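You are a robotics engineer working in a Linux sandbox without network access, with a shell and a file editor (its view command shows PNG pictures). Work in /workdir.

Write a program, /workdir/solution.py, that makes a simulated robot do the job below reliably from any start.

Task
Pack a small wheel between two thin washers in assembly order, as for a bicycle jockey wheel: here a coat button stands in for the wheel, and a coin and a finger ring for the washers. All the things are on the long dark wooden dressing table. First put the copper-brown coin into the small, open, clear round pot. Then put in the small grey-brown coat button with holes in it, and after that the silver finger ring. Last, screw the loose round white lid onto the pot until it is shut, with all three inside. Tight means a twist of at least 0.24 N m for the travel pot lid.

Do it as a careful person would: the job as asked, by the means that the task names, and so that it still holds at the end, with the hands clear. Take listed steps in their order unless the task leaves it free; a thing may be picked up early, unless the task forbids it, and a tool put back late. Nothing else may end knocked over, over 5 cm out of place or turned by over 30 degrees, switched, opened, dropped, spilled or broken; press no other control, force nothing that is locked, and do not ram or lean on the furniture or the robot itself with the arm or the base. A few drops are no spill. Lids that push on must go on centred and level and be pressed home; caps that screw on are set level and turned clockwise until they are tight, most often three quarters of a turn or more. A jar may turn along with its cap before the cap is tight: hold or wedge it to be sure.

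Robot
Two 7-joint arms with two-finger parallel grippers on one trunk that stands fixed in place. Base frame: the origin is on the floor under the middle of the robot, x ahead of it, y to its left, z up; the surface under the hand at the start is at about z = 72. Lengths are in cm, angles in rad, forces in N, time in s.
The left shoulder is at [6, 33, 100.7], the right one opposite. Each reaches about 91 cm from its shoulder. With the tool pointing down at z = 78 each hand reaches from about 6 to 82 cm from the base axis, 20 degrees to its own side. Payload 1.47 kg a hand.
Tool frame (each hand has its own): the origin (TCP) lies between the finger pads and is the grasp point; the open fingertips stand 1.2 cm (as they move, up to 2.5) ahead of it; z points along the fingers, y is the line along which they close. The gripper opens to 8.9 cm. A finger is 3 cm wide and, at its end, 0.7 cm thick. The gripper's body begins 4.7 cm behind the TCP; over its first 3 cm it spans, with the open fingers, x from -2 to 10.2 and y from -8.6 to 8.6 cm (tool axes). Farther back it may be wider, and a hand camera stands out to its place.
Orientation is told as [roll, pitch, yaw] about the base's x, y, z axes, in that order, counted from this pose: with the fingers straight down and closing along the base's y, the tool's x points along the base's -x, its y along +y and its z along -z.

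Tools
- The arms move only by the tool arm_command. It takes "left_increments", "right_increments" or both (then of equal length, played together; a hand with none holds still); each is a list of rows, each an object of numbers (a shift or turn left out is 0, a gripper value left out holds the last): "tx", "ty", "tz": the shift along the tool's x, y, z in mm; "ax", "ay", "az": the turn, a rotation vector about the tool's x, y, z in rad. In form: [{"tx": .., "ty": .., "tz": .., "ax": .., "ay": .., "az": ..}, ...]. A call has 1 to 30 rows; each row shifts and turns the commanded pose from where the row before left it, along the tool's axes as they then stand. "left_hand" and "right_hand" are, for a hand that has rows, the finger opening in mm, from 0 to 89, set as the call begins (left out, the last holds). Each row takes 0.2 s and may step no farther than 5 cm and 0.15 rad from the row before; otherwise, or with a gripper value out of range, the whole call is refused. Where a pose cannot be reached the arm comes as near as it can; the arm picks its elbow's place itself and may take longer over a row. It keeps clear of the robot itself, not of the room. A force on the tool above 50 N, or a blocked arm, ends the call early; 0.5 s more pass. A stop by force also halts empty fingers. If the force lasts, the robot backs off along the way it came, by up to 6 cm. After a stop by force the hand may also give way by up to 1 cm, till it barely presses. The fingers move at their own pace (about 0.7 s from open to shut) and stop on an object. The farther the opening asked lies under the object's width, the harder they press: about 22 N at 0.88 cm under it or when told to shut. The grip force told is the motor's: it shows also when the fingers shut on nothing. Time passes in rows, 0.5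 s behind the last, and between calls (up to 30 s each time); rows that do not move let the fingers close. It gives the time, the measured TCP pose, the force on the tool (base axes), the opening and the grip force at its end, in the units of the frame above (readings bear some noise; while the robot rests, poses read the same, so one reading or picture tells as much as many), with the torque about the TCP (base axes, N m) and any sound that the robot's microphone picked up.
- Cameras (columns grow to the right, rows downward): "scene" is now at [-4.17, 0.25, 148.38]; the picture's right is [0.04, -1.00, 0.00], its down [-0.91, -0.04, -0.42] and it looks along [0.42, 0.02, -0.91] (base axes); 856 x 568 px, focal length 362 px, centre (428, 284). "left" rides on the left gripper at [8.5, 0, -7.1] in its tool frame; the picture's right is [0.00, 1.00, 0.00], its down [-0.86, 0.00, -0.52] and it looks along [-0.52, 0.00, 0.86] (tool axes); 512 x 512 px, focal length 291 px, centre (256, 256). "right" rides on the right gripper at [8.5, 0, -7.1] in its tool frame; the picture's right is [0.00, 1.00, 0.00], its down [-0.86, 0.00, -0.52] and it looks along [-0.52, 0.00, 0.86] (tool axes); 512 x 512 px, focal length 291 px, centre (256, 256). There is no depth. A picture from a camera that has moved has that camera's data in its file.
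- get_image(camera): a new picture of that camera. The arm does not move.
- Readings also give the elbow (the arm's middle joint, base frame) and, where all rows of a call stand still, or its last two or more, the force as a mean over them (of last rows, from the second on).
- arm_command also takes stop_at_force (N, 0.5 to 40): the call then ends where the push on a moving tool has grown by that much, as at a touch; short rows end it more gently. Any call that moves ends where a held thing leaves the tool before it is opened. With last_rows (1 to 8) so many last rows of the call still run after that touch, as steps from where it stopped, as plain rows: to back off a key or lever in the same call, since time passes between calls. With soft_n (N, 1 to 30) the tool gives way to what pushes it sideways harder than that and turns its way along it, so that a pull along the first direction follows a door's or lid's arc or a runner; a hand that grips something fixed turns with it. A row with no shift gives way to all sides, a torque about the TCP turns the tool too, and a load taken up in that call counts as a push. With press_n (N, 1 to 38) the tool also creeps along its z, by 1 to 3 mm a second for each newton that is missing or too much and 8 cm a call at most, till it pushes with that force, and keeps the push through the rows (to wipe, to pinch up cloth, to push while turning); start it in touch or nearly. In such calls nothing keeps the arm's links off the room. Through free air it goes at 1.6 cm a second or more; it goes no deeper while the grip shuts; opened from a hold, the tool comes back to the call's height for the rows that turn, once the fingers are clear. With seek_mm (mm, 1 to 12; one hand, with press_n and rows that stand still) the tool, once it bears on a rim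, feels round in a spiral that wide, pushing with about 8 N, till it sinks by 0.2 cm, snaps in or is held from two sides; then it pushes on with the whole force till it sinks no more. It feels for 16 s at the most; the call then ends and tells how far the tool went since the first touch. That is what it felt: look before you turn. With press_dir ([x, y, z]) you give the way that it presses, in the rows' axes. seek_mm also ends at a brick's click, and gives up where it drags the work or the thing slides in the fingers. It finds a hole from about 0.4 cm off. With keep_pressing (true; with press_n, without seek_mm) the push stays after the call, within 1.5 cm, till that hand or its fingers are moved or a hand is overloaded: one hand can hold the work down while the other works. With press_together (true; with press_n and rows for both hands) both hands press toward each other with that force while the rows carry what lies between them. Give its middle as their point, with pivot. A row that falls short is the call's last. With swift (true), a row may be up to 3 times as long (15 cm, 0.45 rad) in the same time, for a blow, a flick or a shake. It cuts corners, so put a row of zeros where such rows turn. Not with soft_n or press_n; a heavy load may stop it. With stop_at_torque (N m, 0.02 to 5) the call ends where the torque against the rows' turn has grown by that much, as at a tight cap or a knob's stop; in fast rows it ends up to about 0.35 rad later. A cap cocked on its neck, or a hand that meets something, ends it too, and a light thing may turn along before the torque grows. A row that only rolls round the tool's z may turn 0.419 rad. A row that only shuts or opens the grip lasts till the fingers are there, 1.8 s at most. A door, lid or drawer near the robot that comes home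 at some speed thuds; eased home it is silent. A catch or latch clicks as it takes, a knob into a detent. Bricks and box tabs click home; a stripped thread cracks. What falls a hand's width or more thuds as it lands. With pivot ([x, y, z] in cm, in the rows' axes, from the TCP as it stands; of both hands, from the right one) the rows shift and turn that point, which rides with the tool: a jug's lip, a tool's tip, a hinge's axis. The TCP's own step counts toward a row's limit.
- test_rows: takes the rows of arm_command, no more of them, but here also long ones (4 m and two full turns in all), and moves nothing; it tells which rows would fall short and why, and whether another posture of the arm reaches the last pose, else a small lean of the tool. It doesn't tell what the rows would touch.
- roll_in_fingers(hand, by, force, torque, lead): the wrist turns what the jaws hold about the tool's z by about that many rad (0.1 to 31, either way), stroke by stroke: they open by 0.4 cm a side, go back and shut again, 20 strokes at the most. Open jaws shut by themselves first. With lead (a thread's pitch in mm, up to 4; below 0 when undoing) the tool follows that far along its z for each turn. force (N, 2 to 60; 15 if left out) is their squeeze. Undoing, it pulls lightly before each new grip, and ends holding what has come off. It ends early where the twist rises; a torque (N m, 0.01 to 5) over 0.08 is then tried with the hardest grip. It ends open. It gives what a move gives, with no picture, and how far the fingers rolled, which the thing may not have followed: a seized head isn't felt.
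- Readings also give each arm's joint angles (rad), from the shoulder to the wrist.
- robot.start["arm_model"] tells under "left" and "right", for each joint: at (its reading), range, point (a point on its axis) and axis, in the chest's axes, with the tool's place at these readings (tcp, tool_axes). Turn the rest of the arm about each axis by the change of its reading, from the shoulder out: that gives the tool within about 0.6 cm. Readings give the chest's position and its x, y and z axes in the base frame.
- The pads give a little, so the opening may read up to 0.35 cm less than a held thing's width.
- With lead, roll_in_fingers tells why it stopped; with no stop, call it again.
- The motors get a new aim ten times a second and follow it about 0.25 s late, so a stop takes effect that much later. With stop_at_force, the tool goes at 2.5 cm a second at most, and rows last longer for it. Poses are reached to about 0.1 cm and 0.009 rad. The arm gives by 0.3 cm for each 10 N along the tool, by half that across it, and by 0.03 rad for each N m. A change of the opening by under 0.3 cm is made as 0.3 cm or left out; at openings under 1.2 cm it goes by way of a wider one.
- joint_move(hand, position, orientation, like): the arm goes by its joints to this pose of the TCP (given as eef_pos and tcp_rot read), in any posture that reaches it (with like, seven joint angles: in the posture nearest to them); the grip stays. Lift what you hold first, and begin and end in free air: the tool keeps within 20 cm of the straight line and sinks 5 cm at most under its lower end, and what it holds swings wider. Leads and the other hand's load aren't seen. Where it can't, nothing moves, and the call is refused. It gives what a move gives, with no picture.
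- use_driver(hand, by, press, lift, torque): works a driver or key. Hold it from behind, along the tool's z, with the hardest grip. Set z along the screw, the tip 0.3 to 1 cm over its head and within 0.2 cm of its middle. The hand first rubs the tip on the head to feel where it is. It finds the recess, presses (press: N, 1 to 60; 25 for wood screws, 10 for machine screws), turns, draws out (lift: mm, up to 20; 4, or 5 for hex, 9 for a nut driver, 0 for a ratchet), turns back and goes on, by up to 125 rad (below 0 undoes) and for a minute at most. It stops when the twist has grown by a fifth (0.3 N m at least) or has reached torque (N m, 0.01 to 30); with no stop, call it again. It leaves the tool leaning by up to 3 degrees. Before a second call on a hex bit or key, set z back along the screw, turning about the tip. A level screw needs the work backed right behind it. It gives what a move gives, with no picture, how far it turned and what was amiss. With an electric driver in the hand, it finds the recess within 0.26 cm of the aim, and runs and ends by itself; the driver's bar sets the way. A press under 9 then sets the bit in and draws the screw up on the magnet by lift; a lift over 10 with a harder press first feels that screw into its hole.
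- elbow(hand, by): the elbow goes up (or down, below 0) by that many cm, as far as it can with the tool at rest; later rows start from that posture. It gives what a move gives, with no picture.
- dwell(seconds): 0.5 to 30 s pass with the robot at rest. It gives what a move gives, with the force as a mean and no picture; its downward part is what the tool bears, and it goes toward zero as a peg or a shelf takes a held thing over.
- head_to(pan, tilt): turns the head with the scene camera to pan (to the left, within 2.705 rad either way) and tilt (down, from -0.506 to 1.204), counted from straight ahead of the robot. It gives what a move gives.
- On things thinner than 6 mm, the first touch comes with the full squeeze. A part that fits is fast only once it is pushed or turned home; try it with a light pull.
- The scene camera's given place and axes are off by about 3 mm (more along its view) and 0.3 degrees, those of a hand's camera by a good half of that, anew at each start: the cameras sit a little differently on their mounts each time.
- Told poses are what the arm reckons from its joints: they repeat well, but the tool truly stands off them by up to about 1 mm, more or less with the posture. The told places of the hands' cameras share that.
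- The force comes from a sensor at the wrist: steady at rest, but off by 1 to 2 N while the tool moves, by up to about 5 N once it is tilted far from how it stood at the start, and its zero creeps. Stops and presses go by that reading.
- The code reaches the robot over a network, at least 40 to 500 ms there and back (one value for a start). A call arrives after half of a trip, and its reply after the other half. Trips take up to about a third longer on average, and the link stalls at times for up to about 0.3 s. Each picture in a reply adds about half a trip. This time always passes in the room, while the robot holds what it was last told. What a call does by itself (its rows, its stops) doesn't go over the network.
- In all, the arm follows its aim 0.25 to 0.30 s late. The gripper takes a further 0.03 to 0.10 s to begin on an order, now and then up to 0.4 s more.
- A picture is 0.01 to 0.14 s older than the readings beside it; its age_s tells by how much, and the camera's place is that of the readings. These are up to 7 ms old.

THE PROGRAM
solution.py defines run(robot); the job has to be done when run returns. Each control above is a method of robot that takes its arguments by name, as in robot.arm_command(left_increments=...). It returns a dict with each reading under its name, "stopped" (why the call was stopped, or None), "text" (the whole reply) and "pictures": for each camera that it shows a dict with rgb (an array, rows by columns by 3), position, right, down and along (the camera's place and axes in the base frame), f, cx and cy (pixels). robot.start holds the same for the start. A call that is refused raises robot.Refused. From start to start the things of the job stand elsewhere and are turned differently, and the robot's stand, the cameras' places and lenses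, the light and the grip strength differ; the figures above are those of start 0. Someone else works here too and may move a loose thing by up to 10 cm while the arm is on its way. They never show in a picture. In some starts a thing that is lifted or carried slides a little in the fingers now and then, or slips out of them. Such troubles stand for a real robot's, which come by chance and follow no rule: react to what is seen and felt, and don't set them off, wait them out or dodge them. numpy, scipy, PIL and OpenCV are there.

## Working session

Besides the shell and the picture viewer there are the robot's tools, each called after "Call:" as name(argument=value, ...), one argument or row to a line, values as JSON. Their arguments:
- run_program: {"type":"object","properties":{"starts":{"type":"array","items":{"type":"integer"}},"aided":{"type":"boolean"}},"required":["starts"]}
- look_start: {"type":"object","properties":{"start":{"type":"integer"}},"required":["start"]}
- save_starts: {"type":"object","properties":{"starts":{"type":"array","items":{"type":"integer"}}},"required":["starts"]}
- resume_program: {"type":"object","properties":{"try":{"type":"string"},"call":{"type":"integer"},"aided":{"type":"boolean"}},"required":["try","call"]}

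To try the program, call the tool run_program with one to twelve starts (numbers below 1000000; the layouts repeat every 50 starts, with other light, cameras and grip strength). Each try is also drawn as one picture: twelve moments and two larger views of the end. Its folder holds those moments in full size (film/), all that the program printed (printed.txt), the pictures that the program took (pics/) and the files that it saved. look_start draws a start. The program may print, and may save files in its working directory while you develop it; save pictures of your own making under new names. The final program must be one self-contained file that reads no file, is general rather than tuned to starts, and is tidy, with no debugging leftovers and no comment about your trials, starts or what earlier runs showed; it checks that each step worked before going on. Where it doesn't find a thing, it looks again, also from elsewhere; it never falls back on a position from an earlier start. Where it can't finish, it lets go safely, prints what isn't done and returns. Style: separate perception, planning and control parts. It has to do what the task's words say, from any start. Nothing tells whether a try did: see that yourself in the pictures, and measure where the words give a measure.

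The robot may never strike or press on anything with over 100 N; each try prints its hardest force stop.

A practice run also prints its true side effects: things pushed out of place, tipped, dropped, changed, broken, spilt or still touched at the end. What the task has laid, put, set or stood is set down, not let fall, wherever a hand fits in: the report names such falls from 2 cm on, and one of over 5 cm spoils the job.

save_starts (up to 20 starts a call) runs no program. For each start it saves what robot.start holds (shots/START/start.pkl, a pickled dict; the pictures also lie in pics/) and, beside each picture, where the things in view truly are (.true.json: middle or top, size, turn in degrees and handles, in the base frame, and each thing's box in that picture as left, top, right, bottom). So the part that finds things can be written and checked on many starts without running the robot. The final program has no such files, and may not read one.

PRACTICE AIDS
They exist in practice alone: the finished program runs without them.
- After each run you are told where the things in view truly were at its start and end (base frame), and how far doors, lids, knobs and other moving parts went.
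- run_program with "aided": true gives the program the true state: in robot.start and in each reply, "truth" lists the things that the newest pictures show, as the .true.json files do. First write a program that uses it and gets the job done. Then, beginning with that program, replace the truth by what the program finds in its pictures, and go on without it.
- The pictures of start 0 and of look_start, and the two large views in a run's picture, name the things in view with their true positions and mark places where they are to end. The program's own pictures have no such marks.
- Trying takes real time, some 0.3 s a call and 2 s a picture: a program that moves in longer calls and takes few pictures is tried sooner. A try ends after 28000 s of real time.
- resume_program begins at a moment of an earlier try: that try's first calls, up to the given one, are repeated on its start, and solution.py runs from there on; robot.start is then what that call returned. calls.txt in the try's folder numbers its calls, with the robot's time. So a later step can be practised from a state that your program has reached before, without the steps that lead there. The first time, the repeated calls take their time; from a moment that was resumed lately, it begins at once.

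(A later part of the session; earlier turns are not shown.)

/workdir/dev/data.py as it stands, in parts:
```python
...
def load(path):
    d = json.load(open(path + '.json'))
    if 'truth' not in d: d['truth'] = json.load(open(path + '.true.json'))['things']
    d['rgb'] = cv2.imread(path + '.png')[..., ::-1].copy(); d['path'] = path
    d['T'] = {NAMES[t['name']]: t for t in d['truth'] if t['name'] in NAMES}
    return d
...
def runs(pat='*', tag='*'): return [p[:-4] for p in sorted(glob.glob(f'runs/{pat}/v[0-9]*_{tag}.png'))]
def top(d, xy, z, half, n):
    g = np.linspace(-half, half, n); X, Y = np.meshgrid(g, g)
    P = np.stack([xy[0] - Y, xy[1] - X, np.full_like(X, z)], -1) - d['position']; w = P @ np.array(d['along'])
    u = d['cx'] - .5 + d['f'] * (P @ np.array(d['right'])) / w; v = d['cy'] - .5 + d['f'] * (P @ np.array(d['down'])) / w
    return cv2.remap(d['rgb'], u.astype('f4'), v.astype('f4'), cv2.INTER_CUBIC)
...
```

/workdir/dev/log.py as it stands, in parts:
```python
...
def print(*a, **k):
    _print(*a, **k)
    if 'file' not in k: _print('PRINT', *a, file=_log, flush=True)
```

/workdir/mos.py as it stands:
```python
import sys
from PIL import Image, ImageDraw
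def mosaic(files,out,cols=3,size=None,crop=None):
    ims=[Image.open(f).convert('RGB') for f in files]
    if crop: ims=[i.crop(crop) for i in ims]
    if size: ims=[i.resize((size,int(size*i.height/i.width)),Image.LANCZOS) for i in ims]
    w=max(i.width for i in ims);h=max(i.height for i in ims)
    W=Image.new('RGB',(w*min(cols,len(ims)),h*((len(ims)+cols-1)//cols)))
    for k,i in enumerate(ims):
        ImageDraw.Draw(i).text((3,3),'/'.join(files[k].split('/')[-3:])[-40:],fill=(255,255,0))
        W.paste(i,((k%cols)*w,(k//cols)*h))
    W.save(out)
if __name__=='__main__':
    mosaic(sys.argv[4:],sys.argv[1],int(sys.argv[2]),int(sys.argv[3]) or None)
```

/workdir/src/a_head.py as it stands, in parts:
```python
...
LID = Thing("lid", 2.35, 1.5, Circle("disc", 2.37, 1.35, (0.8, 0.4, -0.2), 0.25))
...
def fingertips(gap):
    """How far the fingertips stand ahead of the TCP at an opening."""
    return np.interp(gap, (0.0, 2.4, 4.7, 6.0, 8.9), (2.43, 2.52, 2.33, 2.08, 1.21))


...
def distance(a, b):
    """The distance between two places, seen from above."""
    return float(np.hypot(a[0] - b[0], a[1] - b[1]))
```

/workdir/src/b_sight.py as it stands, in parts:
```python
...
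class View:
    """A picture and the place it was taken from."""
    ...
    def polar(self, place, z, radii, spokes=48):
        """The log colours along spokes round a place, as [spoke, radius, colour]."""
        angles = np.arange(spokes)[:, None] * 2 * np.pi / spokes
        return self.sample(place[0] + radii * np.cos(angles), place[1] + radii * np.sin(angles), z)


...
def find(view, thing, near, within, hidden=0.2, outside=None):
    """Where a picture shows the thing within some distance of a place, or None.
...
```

Call:
run_program(
  starts=[9,24,26,18,12,23],
  aided=true,
)

```text
start 9: the program ran to its end; ended at 1468 s after 691 calls; force stops 0; side effects: none; picture: runs/024_start9/film.png
truly, at the start (base frame, cm): coin middle [52.0, 18.0, 72.1], turned -90.0 degrees; travel pot middle [53.4, 4.6, 75.1], turned 143.0 degrees; coat button middle [48.3, -5.1, 72.2], turned -164.0 degrees; finger ring middle [52.0, -17.0, 72.1], turned -90.0 degrees; travel pot lid middle [60.0, -8.0, 72.7], turned -90.0 degrees; toner cap middle [73.8, -21.6, 84.4], turned -40.0 degrees; coral lip tint cap middle [75.0, -13.7, 80.4], turned -78.0 degrees; toner bottle middle [73.8, -21.6, 79.0], turned -40.0 degrees; sun cream tube middle [76.2, -18.1, 77.9], turned 105.0 degrees; eye cream jar lid middle [75.6, -26.3, 76.2], turned -90.0 degrees; coral lip tint middle [75.0, -13.7, 75.8], turned -78.0 degrees; violet perfume cap middle [79.0, -21.3, 78.8], turned -40.0 degrees; hair dryer middle [85.8, 29.3, 75.4], turned 90.0 degrees; eye cream jar middle [75.6, -26.3, 74.5], turned -90.0 degrees; serum cap middle [80.7, -14.3, 81.0], turned -160.0 degrees; sun cream tube cap middle [76.2, -18.1, 73.3], turned 105.0 degrees
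truly, at the end (base frame, cm): coin middle [52.0, 18.0, 72.1], turned -90.0 degrees; travel pot middle [52.9, 4.1, 75.1], turned 147.0 degrees; coat button middle [48.3, -5.1, 72.2], turned -164.0 degrees; finger ring middle [52.0, -17.0, 72.1], turned -90.0 degrees; television power button middle [68.1, -58.0, 75.9], slid to -0.0 (shut 0.0, open 0.2); toner cap middle [73.8, -21.6, 84.4], turned -40.0 degrees; cotton pad box middle [64.2, -64.9, 77.5], turned -90.0 degrees; travel pot lid middle [56.2, -12.5, 72.7], turned 130.0 degrees; cloudy pouch middle [75.0, -47.5, 72.6]; powder compact lid middle [76.3, -33.7, 73.9], turned to -0.0 degrees (shut 0.0, open 110.0); eye cream jar lid middle [75.6, -26.3, 76.2], turned -90.0 degrees; toner bottle middle [73.8, -21.6, 79.0], turned -40.0 degrees; powder compact middle [76.4, -33.7, 72.9], turned -90.0 degrees; eye cream jar middle [75.6, -26.3, 74.5], turned -90.0 degrees; channel down button middle [77.5, 48.5, 73.7], slid to -0.0 (shut 0.0, open 0.2); emery board middle [78.2, -38.9, 72.5], turned 0.0 degrees
truly, parts that move: television power button slides from 0 (shut) to 2 (open) mm: -0 at the start, -0 to -0 on the way, -0 at the end; powder compact lid turns from 0 (shut) to 110 (open) degrees: -0 at the start, -0 to -0 on the way, -0 at the end; top chest drawer slides from 0 (shut) to 328 (open) mm: 0 at the start, 0 to 0 on the way, 0 at the end; hair dryer switch slides from 0 (shut) to 14 (open) mm: -0 at the start, -0 to -0 on the way, -0 at the end; channel down button slides from 0 (shut) to 2 (open) mm: -0 at the start, -0 to -0 on the way, -0 at the end; channel up button slides from 0 (shut) to 2 (open) mm: -0 at the start, -0 to -0 on the way, -0 at the end
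Setback in the step 'lid': FAULT cocked
Setback in letting go: the left arm did not arrive (it fell short)
Setback in the step 'lid': the lid does not go down over the pot's neck
Setback in the step 'lid': the lid does not go down over the pot's neck
Setback in the step 'lid': the lid does not go down over the pot's neck
Setback in the step 'lid': the lid does not go down over the pot's neck
Setback in the step 'lid': the lid does not go down over the pot's neck
Setback in the step 'lid': the lid does not go down over the pot's neck
Setback in the step 'lid': the lid does not go down over the pot's neck
Setback in the step 'lid': the lid does not go down over the pot's neck
Setback in the step 'lid': the lid does not go down over the pot's neck
Setback in the step 'lid': the lid does not go down over the pot's neck
Setback in the step 'lid': the lid does not go down over the pot's neck
Setback in the step 'lid': the lid does not go down over the pot's neck
Setback in the step 'lid': the lid does not go down over the pot's neck
Setback in the step 'lid': the lid does not go down over the pot's neck
Setback in the step 'lid': the lid does not go down over the pot's neck
False True

start 24: the program ran to its end; ended at 870 s after 508 calls; force stops 0; side effects: travel pot/cap on the floor; picture: runs/024_start24/film.png
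truly, at the start (base frame, cm): coin middle [53.5, 13.2, 72.1], turned 11.0 degrees; travel pot middle [48.2, 4.2, 75.1], turned 6.0 degrees; coat button middle [51.8, -11.4, 72.2], turned 156.0 degrees; finger ring middle [52.8, -20.4, 72.1], turned -65.0 degrees; travel pot lid middle [60.0, -13.0, 72.7], turned -90.0 degrees; toner cap middle [73.8, -26.6, 84.4], turned -40.0 degrees; coral lip tint cap middle [75.0, -18.7, 80.4], turned -78.0 degrees; powder brush middle [72.3, -1.7, 73.2], turned -32.0 degrees; toner bottle middle [73.8, -26.6, 79.0], turned -40.0 degrees
truly, at the end (base frame, cm): coin middle [53.5, 13.2, 72.1], turned 11.0 degrees; travel pot middle [47.5, 4.3, 75.1], turned 13.0 degrees; coat button middle [51.8, -11.4, 72.2], turned 156.0 degrees; finger ring middle [52.8, -20.4, 72.1], turned -65.0 degrees; toner cap middle [73.8, -26.6, 84.4], turned -40.0 degrees; toner bottle middle [73.8, -26.6, 79.0], turned -40.0 degrees; eye cream jar lid middle [75.6, -31.3, 76.2], turned -90.0 degrees; powder compact lid middle [76.3, -38.7, 73.9], turned to -0.0 degrees (shut 0.0, open 110.0); eye cream jar middle [75.6, -31.3, 74.5], turned -90.0 degrees; television power button middle [68.1, -63.0, 75.9], slid to -0.0 (shut 0.0, open 0.2); powder compact middle [76.4, -38.7, 72.9], turned -90.0 degrees; cloudy pouch middle [75.0, -52.5, 72.6]; sun cream tube middle [76.2, -23.1, 77.9], turned 105.0 degrees; sponge middle [75.0, 55.0, 73.6]; coral lip tint cap middle [75.0, -18.7, 80.4], turned -78.0 degrees; emery board middle [78.2, -43.9, 72.5], turned 0.0 degrees
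truly, parts that move: powder compact lid turns from 0 (shut) to 110 (open) degrees: -0 at the start, -0 to -0 on the way, -0 at the end; television power button slides from 0 (shut) to 2 (open) mm: -0 at the start, -0 to -0 on the way, -0 at the end; top chest drawer slides from 0 (shut) to 328 (open) mm: 0 at the start, 0 to 0 on the way, -0 at the end; middle chest drawer slides from 0 (shut) to 328 (open) mm: 0 at the start, 0 to 0 on the way, 0 at the end; channel down button slides from 0 (shut) to 2 (open) mm: -0 at the start, -0 to -0 on the way, -0 at the end; channel up button slides from 0 (shut) to 2 (open) mm: -0 at the start, -0 to -0 on the way, -0 at the end; hair dryer switch slides from 0 (shut) to 14 (open) mm: -0 at the start, -0 to -0 on the way, -0 at the end; standby button slides from 0 (shut) to 2 (open) mm: -0 at the start, -0 to -0 on the way, -0 at the end
Setback in the step 'lid': FAULT seated
Setback in letting go: the left arm did not arrive (it fell short)
Setback in the step 'lid': the left arm did not arrive (it fell short)
Setback in the step 'lid': the lid does not go down over the pot's neck
Setback in the step 'lid': the lid does not go down over the pot's neck
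Setback in the step 'lid': the lid does not go down over the pot's neck
Setback in the step 'lid': the lid does not go down over the pot's neck
Setback in the step 'lid': the lid does not go down over the pot's neck
Setback in the step 'lid': the lid does not go down over the pot's neck
Setback in the step 'lid': the lid does not go down over the pot's neck
Setback in the step 'lid': the lid is nowhere to be seen
Setback in the step 'lid': the lid is nowhere to be seen
False True

start 26: the program ran to its end; ended at 256 s after 140 calls; force stops 0; side effects: none; picture: runs/024_start26/film.png
truly, at the start (base frame, cm): coin middle [50.5, 18.0, 72.1], turned -92.0 degrees; travel pot middle [57.0, 0.7, 75.1], turned -10.0 degrees; coat button middle [53.2, -5.7, 72.2], turned 155.0 degrees; finger ring middle [52.0, -17.0, 72.1], turned -90.0 degrees; toner cap middle [73.8, -21.6, 84.4], turned -40.0 degrees; travel pot lid middle [60.0, -8.0, 72.7], turned -90.0 degrees; coral lip tint cap middle [75.0, -13.7, 80.4], turned -78.0 degrees; toner bottle middle [73.8, -21.6, 79.0], turned -40.0 degrees; sun cream tube middle [76.2, -18.1, 77.9], turned 105.0 degrees
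truly, at the end (base frame, cm): coin middle [50.5, 18.0, 72.1], turned -92.0 degrees; travel pot middle [57.0, 0.5, 75.1], turned -5.0 degrees; coat button middle [53.2, -5.7, 72.2], turned 155.0 degrees; finger ring middle [52.0, -17.0, 72.1], turned -90.0 degrees; television power button middle [68.1, -58.0, 75.9], slid to -0.0 (shut 0.0, open 0.2); toner cap middle [73.8, -21.6, 84.4], turned -40.0 degrees; cotton pad box middle [64.2, -64.9, 77.5], turned -90.0 degrees; cloudy pouch middle [75.0, -47.5, 72.6]; powder compact lid middle [76.3, -33.7, 73.9], turned to -0.0 degrees (shut 0.0, open 110.0); eye cream jar lid middle [75.6, -26.3, 76.2], turned -90.0 degrees; toner bottle middle [73.8, -21.6, 79.0], turned -40.0 degrees; powder compact middle [76.4, -33.7, 72.9], turned -90.0 degrees; eye cream jar middle [75.6, -26.3, 74.5], turned -90.0 degrees; emery board middle [78.2, -38.9, 72.5], turned 0.0 degrees; baby oil cap middle [82.4, -26.7, 83.7], turned -82.0 degrees; television remote middle [79.5, 48.5, 72.8], turned -90.0 degrees
truly, parts that move: television power button slides from 0 (shut) to 2 (open) mm: -0 at the start, -0 to -0 on the way, -0 at the end; powder compact lid turns from 0 (shut) to 110 (open) degrees: -0 at the start, -0 to -0 on the way, -0 at the end; top chest drawer slides from 0 (shut) to 328 (open) mm: 0 at the start, 0 to 0 on the way, 0 at the end
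Setback in the step 'lid': FAULT high
The lid is on: it went round by 253 degrees and took 0.39 N m.
True True

start 18: the program ran to its end; ended at 293 s after 176 calls; force stops 0; side effects: none; picture: runs/024_start18/film.png
truly, at the start (base frame, cm): coin middle [52.0, 18.0, 72.1], turned -90.0 degrees; travel pot middle [47.3, 1.3, 75.1], turned -176.0 degrees; coat button middle [48.9, -6.1, 72.2], turned -104.0 degrees; finger ring middle [51.0, -18.3, 72.1], turned 139.0 degrees; toner cap middle [73.8, -21.6, 84.4], turned -40.0 degrees; travel pot lid middle [60.0, -8.0, 72.7], turned -90.0 degrees; toner bottle middle [73.8, -21.6, 79.0], turned -40.0 degrees; coral lip tint cap middle [75.0, -13.7, 80.4], turned -78.0 degrees; sun cream tube middle [76.2, -18.1, 77.9], turned 105.0 degrees; eye cream jar lid middle [75.6, -26.3, 76.2], turned -90.0 degrees; coral lip tint middle [75.0, -13.7, 75.8], turned -78.0 degrees; violet perfume cap middle [79.0, -21.3, 78.8], turned -40.0 degrees
truly, at the end (base frame, cm): coin middle [47.5, 1.0, 72.5], turned 150.0 degrees; travel pot middle [47.6, 0.9, 75.1], turned -175.0 degrees; coat button middle [48.9, -6.1, 72.2], turned -104.0 degrees; finger ring middle [51.0, -18.3, 72.1], turned 139.0 degrees; television power button middle [68.1, -58.0, 75.9], slid to -0.0 (shut 0.0, open 0.2); cotton pad box middle [64.2, -64.9, 77.5], turned -90.0 degrees; toner cap middle [73.8, -21.6, 84.4], turned -40.0 degrees; cloudy pouch middle [75.0, -47.5, 72.6]; powder compact lid middle [76.3, -33.7, 73.9], turned to -0.0 degrees (shut 0.0, open 110.0); eye cream jar lid middle [75.6, -26.3, 76.2], turned -90.0 degrees; toner bottle middle [73.8, -21.6, 79.0], turned -40.0 degrees;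 powder compact middle [76.4, -33.7, 72.9], turned -90.0 degrees; eye cream jar middle [75.6, -26.3, 74.5], turned -90.0 degrees; emery board middle [78.2, -38.9, 72.5], turned 0.0 degrees; baby oil cap middle [82.4, -26.7, 83.7], turned -82.0 degrees; television remote middle [79.5, 48.5, 72.8], turned -90.0 degrees
truly, parts that move: television power button slides from 0 (shut) to 2 (open) mm: -0 at the start, -0 to -0 on the way, -0 at the end; powder compact lid turns from 0 (shut) to 110 (open) degrees: -0 at the start, -0 to -0 on the way, -0 at the end; top chest drawer slides from 0 (shut) to 328 (open) mm: 0 at the start, 0 to 0 on the way, 0 at the end
Setback in the step 'coin': FAULT adjacent
The coin is in the pot.
The lid is on: it went round by 251 degrees and took 0.39 N m.
True True

start 12: the program crashed; ended at 32 s after 19 calls; force stops 0; side effects: none; picture: runs/024_start12/film.png
truly, at the start (base frame, cm): coin middle [56.4, 21.4, 72.1], turned 128.0 degrees; travel pot middle [65.9, 12.3, 75.1], turned 26.0 degrees; coat button middle [58.9, 1.2, 72.2], turned -75.0 degrees; finger ring middle [57.0, -12.0, 72.1], turned -90.0 degrees; travel pot lid middle [65.0, -3.0, 72.7], turned -90.0 degrees; toner cap middle [78.8, -16.6, 84.4], turned -40.0 degrees; toner bottle middle [78.8, -16.6, 79.0], turned -40.0 degrees; coral lip tint cap middle [80.0, -8.7, 80.4], turned -78.0 degrees; sun cream tube middle [81.2, -13.1, 77.9], turned 105.0 degrees; eye cream jar lid middle [80.6, -21.3, 76.2], turned -90.0 degrees; coral lip tint middle [80.0, -8.7, 75.8], turned -78.0 degrees
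truly, at the end (base frame, cm): coin middle [56.4, 21.4, 72.1], turned 128.0 degrees; travel pot middle [65.9, 12.3, 75.1], turned 26.0 degrees; coat button middle [58.9, 1.2, 72.2], turned -75.0 degrees; finger ring middle [57.0, -12.0, 72.1], turned -90.0 degrees; travel pot lid middle [65.0, -3.0, 72.7], turned -90.0 degrees; powder brush middle [77.3, 8.3, 73.2], turned -32.0 degrees; coral lip tint middle [80.0, -8.7, 75.8], turned -78.0 degrees; coral lip tint cap middle [80.0, -8.7, 80.4], turned -78.0 degrees; sun cream tube cap middle [81.2, -13.1, 73.3], turned 105.0 degrees; sun cream tube middle [81.2, -13.1, 77.9], turned 105.0 degrees; toner bottle middle [78.8, -16.6, 79.0], turned -40.0 degrees; hair brush middle [83.5, 8.0, 73.2], turned -86.0 degrees; toner cap middle [78.8, -16.6, 84.4], turned -40.0 degrees; serum bottle middle [85.7, -9.3, 77.2], turned -160.0 degrees; serum cap middle [85.7, -9.3, 81.0], turned -160.0 degrees; top chest drawer middle [66.2, 13.9, 58.8], slid to 0.0 (shut 0.0, open 32.8)
truly, parts that move: television power button slides from 0 (shut) to 2 (open) mm: -0 at the start, -0 to -0 on the way, -0 at the end; powder compact lid turns from 0 (shut) to 110 (open) degrees: -0 at the start, -0 to -0 on the way, -0 at the end; top chest drawer slides from 0 (shut) to 328 (open) mm: 0 at the start, 0 to 0 on the way, 0 at the end
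Traceback (most recent call last):
  File "solution.py", line 1123, in run
    arm = job.arms['right']; job.pinch(arm, LID, grasp); end = grasp.shifted(np.array([5.0, 0, 0]))
                             ~~~~~~~~~^^^^^^^^^^^^^^^^^
  File "solution.py", line 1080, in _pinch2
    _w('    GRASP', grasp.position.round(2).tolist(), round(grasp.yaw - outward_yaw(arm.side, grasp.position), 2), arm.read('joint angles').tolist()); return _pinch(self, arm, thing, grasp)
                                                                                                                                                              ~~~~~~^^^^^^^^^^^^^^^^^^^^^^^^^
  File "solution.py", line 836, in pinch
    raise Setback(f"the fingers did not get down to the table beside the {thing.name}")
<run_path>.Setback: the fingers did not get down to the table beside the lid

start 23: the program ran to its end; ended at 1079 s after 621 calls; force stops 0; side effects: none; picture: runs/024_start23/film.png
truly, at the start (base frame, cm): coin middle [48.8, 12.7, 72.1], turned 92.0 degrees; travel pot middle [57.3, 9.7, 75.1], turned 49.0 degrees; coat button middle [48.2, -9.2, 72.2], turned 45.0 degrees; finger ring middle [49.2, -20.1, 72.1], turned -180.0 degrees; toner cap middle [68.8, -26.6, 84.4], turned -40.0 degrees; travel pot lid middle [55.0, -13.0, 72.7], turned -90.0 degrees; coral lip tint cap middle [70.0, -18.7, 80.4], turned -78.0 degrees; toner bottle middle [68.8, -26.6, 79.0], turned -40.0 degrees; powder brush middle [67.3, -1.7, 73.2], turned -32.0 degrees; sun cream tube middle [71.2, -23.1, 77.9], turned 105.0 degrees; coral lip tint middle [70.0, -18.7, 75.8], turned -78.0 degrees; serum cap middle [75.7, -19.3, 81.0], turned -160.0 degrees; eye cream jar lid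 middle [70.6, -31.3, 76.2], turned -90.0 degrees; violet perfume cap middle [74.0, -26.3, 78.8], turned -40.0 degrees; hair dryer middle [80.8, 24.3, 75.4], turned 90.0 degrees; baby oil cap middle [77.4, -31.7, 83.7], turned -82.0 degrees
truly, at the end (base frame, cm): coin middle [48.8, 12.7, 72.1], turned 92.0 degrees; travel pot middle [56.7, 9.4, 75.1], turned 44.0 degrees; coat button middle [48.2, -9.2, 72.2], turned 45.0 degrees; finger ring middle [49.2, -20.1, 72.1], turned -180.0 degrees; toner cap middle [68.8, -26.6, 84.4], turned -40.0 degrees; toner bottle middle [68.8, -26.6, 79.0], turned -40.0 degrees; eye cream jar lid middle [70.6, -31.3, 76.2], turned -90.0 degrees; powder compact lid middle [71.3, -38.7, 73.9], turned to -0.0 degrees (shut 0.0, open 110.0); eye cream jar middle [70.6, -31.3, 74.5], turned -90.0 degrees; powder compact middle [71.4, -38.7, 72.9], turned -90.0 degrees; television power button middle [63.1, -63.0, 75.9], slid to -0.0 (shut 0.0, open 0.2); cloudy pouch middle [70.0, -52.5, 72.6]; baby oil cap middle [77.4, -31.7, 83.7], turned -82.0 degrees; sun cream tube middle [71.2, -23.1, 77.9], turned 105.0 degrees; emery board middle [73.2, -43.9, 72.5], turned 0.0 degrees; violet perfume cap middle [74.0, -26.3, 78.8], turned -40.0 degrees
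truly, parts that move: channel down button slides from 0 (shut) to 2 (open) mm: -0 at the start, -0 to -0 on the way, -0 at the end; powder compact lid turns from 0 (shut) to 110 (open) degrees: -0 at the start, -0 to -0 on the way, -0 at the end; television power button slides from 0 (shut) to 2 (open) mm: -0 at the start, -0 to -0 on the way, -0 at the end; hair dryer switch slides from 0 (shut) to 14 (open) mm: -0 at the start, -0 to -0 on the way, -0 at the end; top chest drawer slides from 0 (shut) to 328 (open) mm: 0 at the start, 0 to 0 on the way, 0 at the end; middle chest drawer slides from 0 (shut) to 328 (open) mm: 0 at the start, 0 to 0 on the way, 0 at the end; hair mist bottle button slides from 0 (shut) to 5 (open) mm: -0 at the start, -0 to -0 on the way, -0 at the end; channel up button slides from 0 (shut) to 2 (open) mm: -0 at the start, -0 to -0 on the way, -0 at the end
Setback in the step 'lid': FAULT high
Setback in the step 'lid': the lid does not go down over the pot's neck
Setback in the step 'lid': the lid does not go down over the pot's neck
Setback in the step 'lid': the fingers do not have the pot between them
Setback in the step 'lid': the pot is 7.9 cm from where it was
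Setback in the step 'lid': the lid does not go down over the pot's neck
Setback in the step 'lid': the lid does not go down over the pot's neck
Setback in the step 'lid': the lid does not go down over the pot's neck
Setback in the step 'lid': the lid does not go down over the pot's neck
Setback in the step 'lid': the lid does not go down over the pot's neck
Setback in the step 'lid': the lid does not go down over the pot's neck
Setback in the step 'lid': the lid does not go down over the pot's neck
Setback in the step 'lid': the lid does not go down over the pot's neck
Setback in the step 'lid': the lid does not go down over the pot's neck
Setback in the step 'lid': the lid does not go down over the pot's neck
Setback in the step 'lid': the lid does not go down over the pot's neck
False True
```

```bash
cd /workdir; for s in 9 24 23 26; do echo "== $s"; grep -E "TRUTH|PRINT" runs/024_start$s/log.txt | head -9 | cut -c1-130; done; echo; grep "TRUTH" runs/024_start24/log.txt | tail -3;  grep -B3 -A1 "fell short" runs/024_start24/log.txt | cut -c1-170 | head -12; grep -A5 GRASP runs/024_start12/log.txt | cut -c1-170; python3 mos.py /tmp/m.png 4 330 $(for s in 9 24 23; do ls runs/024_start$s/v*.png | sed -n '8,19p' | awk 'NR%3==0'; done)
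```

```text
== 9
   TRUTH lid [60.0, -8.0, 72.8] -> [54.7, -1.4, 79.9] tilt 0
   TRUTH lid [54.7, -1.4, 79.9] -> [53.5, 3.8, 79.9] tilt 0
   TRUTH lid [53.5, 3.8, 79.9] -> [56.0, -8.7, 72.8] tilt 180
PRINT Setback in the step 'lid': FAULT cocked
PRINT Setback in letting go: the left arm did not arrive (it fell short)
   TRUTH lid [56.0, -8.7, 72.8] -> [54.8, -1.4, 73.5] tilt 180
   TRUTH lid [54.8, -1.4, 73.5] -> [53.4, 4.5, 79.9] tilt 180
PRINT Setback in the step 'lid': the lid does not go down over the pot's neck
   TRUTH lid [53.4, 4.6, 79.0] -> [55.9, -8.9, 79.4] tilt 179
== 24
   TRUTH lid [60.0, -13.0, 72.8] -> [49.2, -1.9, 79.9] tilt 0
   TRUTH lid [49.2, -1.9, 79.9] -> [48.2, 4.0, 79.9] tilt 0
   TRUTH lid [48.2, 4.0, 79.9] -> [47.3, 5.0, 78.3] tilt 38
PRINT Setback in the step 'lid': FAULT seated
   TRUTH lid [47.3, 5.0, 78.3] -> [46.7, 5.7, 77.4] tilt 66
   TRUTH lid [46.7, 5.7, 77.4] -> [45.0, 11.5, 72.7] tilt 180
PRINT Setback in letting go: the left arm did not arrive (it fell short)
PRINT Setback in the step 'lid': the left arm did not arrive (it fell short)
   TRUTH lid [45.0, 11.5, 72.8] -> [48.4, 10.3, 73.4] tilt 180
== 23
   TRUTH lid [55.0, -13.0, 72.8] -> [59.2, 3.9, 79.9] tilt 0
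   TRUTH lid [59.2, 3.9, 79.9] -> [54.0, 2.8, 72.7] tilt 180
PRINT Setback in the step 'lid': FAULT high
   TRUTH lid [54.0, 2.8, 72.8] -> [57.5, 3.6, 73.5] tilt 180
   TRUTH lid [57.5, 3.6, 73.5] -> [57.3, 9.6, 79.9] tilt 180
PRINT Setback in the step 'lid': the lid does not go down over the pot's neck
   TRUTH lid [57.3, 9.6, 79.0] -> [53.9, 2.5, 79.4] tilt 179
   TRUTH lid [54.0, 2.5, 72.8] -> [57.4, 3.5, 73.6] tilt 180
   TRUTH lid [57.4, 3.5, 73.6] -> [57.2, 9.5, 79.8] tilt 180
== 26
   TRUTH lid [60.0, -8.0, 72.8] -> [58.2, -5.2, 79.8] tilt 0
PRINT Setback in the step 'lid': FAULT high
   TRUTH pot [56.9, 0.6, 75.1] -> [56.4, 2.1, 75.7] tilt 0
   TRUTH lid [58.5, -5.1, 72.8] -> [57.8, -3.8, 73.6] tilt 0
   TRUTH lid [57.8, -3.8, 73.6] -> [56.6, 2.1, 79.9] tilt 0
PRINT The lid is on: it went round by 253 degrees and took 0.39 N m.
   TRUTH pot [56.5, 1.9, 75.1] -> [57.0, 0.5, 75.8] tilt 1
   TRUTH lid [56.5, 1.9, 77.8] -> [57.0, 0.4, 78.5] tilt 1
PRINT True True

   TRUTH lid [43.0, 11.9, 72.8] -> [47.6, 10.4, 73.6] tilt 180
   TRUTH lid [47.6, 10.4, 73.6] -> [47.3, 4.4, 79.9] tilt 180
   TRUTH lid [47.4, 4.3, 79.0] -> [42.7, 11.9, 79.8] tilt 179
69 set_down<withdraw l arm_comma 1 {'left_hand': 70.0} [47.87, 6.34, 74.97] g6.99 F[0.0, 0.2, 0.3] M-0.02  
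   TRUTH lid [46.7, 5.7, 77.4] -> [45.0, 11.5, 72.7] tilt 180
71 withdraw l arm_comma 4  [47.73, 7.01, 88.87] g6.8 F[4.1, 7.2, -18.1] M-0.15  
PRINT Setback in letting go: the left arm did not arrive (it fell short)
74 call_on<survey r joint_mov   [45.97, -40.02, 91.99] g7.03 F[0.2, 0.0, -0.1] M-0.01  
75 survey<close_pot l arm_comma 1  [47.92, 6.41, 91.14] g6.99 F[0.2, 0.2, 0.3] M-0.03  
PRINT Setback in the step 'lid': the left arm did not arrive (it fell short)
77 call_on<survey l joint_mov   [45.97, 39.96, 92.0] g6.99 F[-0.1, -0.2, -0.2] M0.01  
    GRASP [64.26, -3.36, 74.82] -0.03 [0.539, 0.62, -0.065, 2.093, 0.019, -0.367, 0.042]
24 pinch<_pinch2 r arm_comma 1 {'right_hand': 55.0} [64.35, -3.28, 81.8] g5.5 F[-0.2, -0.3, 0.0] M0.03  
28 pinch<_pinch2 r arm_comma 14 {'stop_at_force': 5} [64.32, -3.36, 75.33] g5.5 F[-0.2, -0.1, 0.2] M0.01  
31 pinch<_pinch2 r arm_comma 10 {'stop_at_force': 2} [64.34, -3.35, 74.59] g5.5 F[-0.1, -0.2, 0.3] M0.03 stopped in row 10 (right hand): the force on the tool changed by 
32 pinch<_pinch2 r arm_comma 1  [64.34, -3.35, 74.58] g5.54 F[-0.7, -0.4, 2.1] M0.01  
```

View /tmp/m.png

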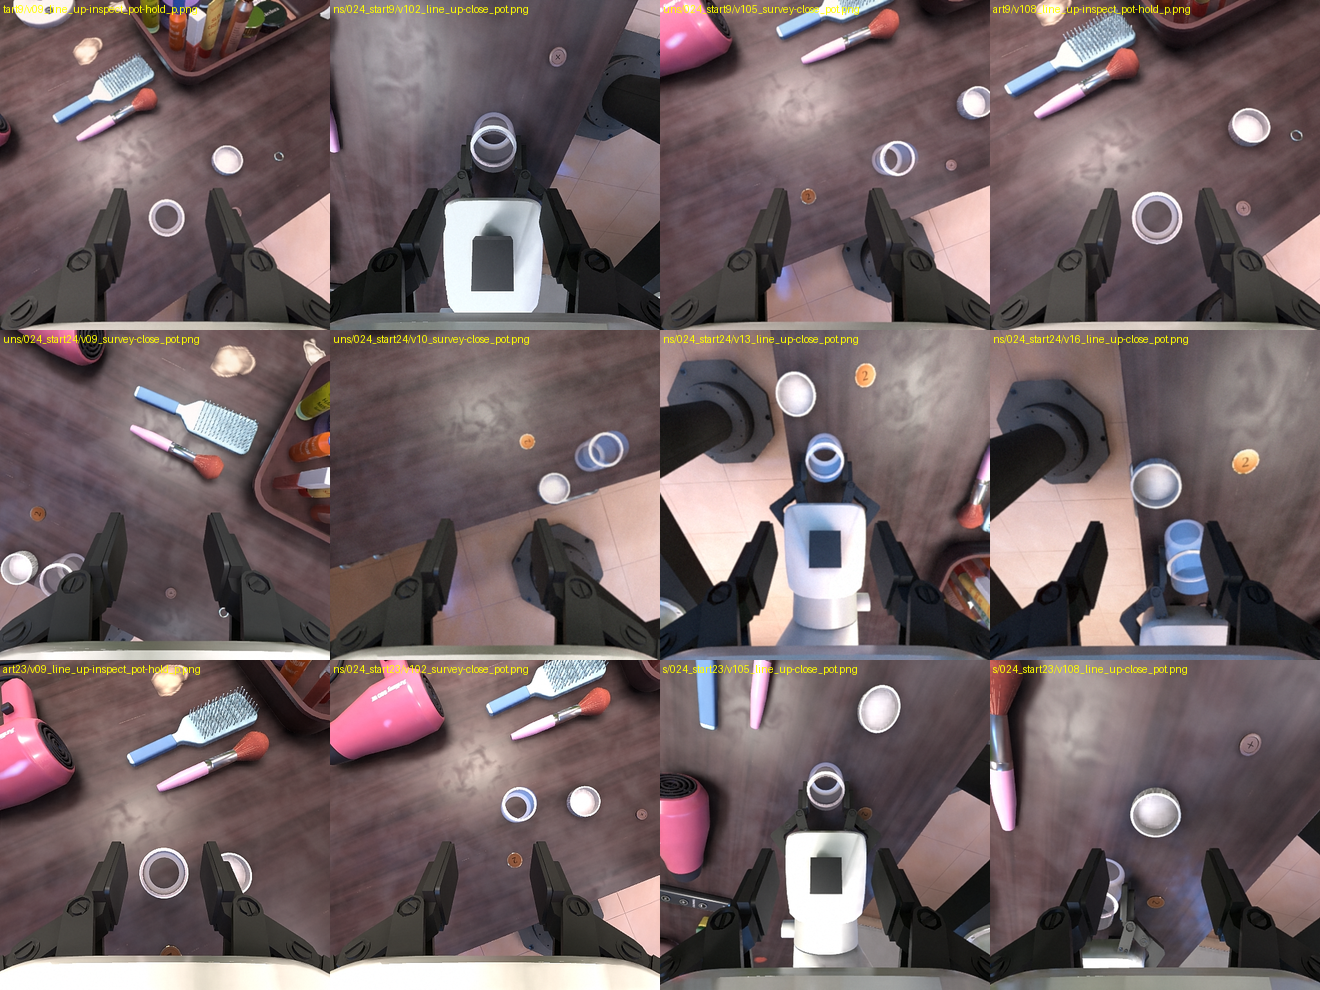

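```bash
cd /workdir
cat > dev/ev11.py <<'EOF'
import sys; sys.path.insert(0,'dev')
from ev6 import *
rows=[]; ims=[]
for p in runs('02[2-9]*')+runs('018*'):
    j=json.load(open(p+'.json')); t=[t for t in j['truth'] if t['name']=='travel pot lid']
    if not t or t[0]['foot_top_z'][0]>72.1: continue
    c=np.array(t[0]['centre']); o=np.array(j['position']); sl=distance(c,o)/(o[2]-73.5)
    if sl>.6: continue
    d=load(p); v=View(d); s=find(v,LID,c[:2],1.0,.2)
    up=t[0]['tilt']>150
    if s is None: rows.append((up,sl,np.nan,np.nan)); continue
    P=v.polar(s,73.5,np.arange(0,2.31,.1)).mean(axis=2)
    rim=np.nanmax(P[:,19:],axis=1); dip=rim-np.nanmin(P[:,14:20],axis=1)
    rows.append((up,sl,np.nanmedian(dip),np.nanmedian(rim-np.nanmedian(P[:,:14],axis=1))))
    if up and len(ims)<12 and len(rows)%5==0: ims.append(top(d,s,73.5,3,150))
r=np.array(rows,float)
for up in (0,1):
    for lo,hi in ((0,.15),(.15,.35),(.35,.6)):
        m=(r[:,0]==up)&(r[:,1]>=lo)&(r[:,1]<hi)
        if m.any(): print(up,(lo,hi),m.sum(),'miss',np.isnan(r[m,2]).sum(),'dip',np.nanquantile(r[m,2],[0,.05,.5,.95,1]),'face',np.nanquantile(r[m,3],[0,.5,1]))
EOF
python3 dev/ev11.py
```

```text
0 (0, 0.15) 16 miss 0 dip [0.   0.   0.   0.01 0.02] face [-0.    0.    0.01]
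0 (0.15, 0.35) 82 miss 18 dip [0.   0.   0.01 0.02 0.02] face [0.   0.   0.01]
0 (0.35, 0.6) 175 miss 22 dip [0.   0.   0.01 0.02 0.05] face [-0.01  0.    0.14]
1 (0, 0.15) 7 miss 0 dip [0.14 0.14 0.26 0.36 0.37] face [0.   0.02 0.1 ]
1 (0.15, 0.35) 121 miss 46 dip [0.03 0.16 0.25 0.33 0.4 ] face [-0.04  0.01  0.06]
1 (0.35, 0.6) 106 miss 37 dip [0.06 0.1  0.28 0.6  0.61] face [-0.01  0.03  0.22]
```

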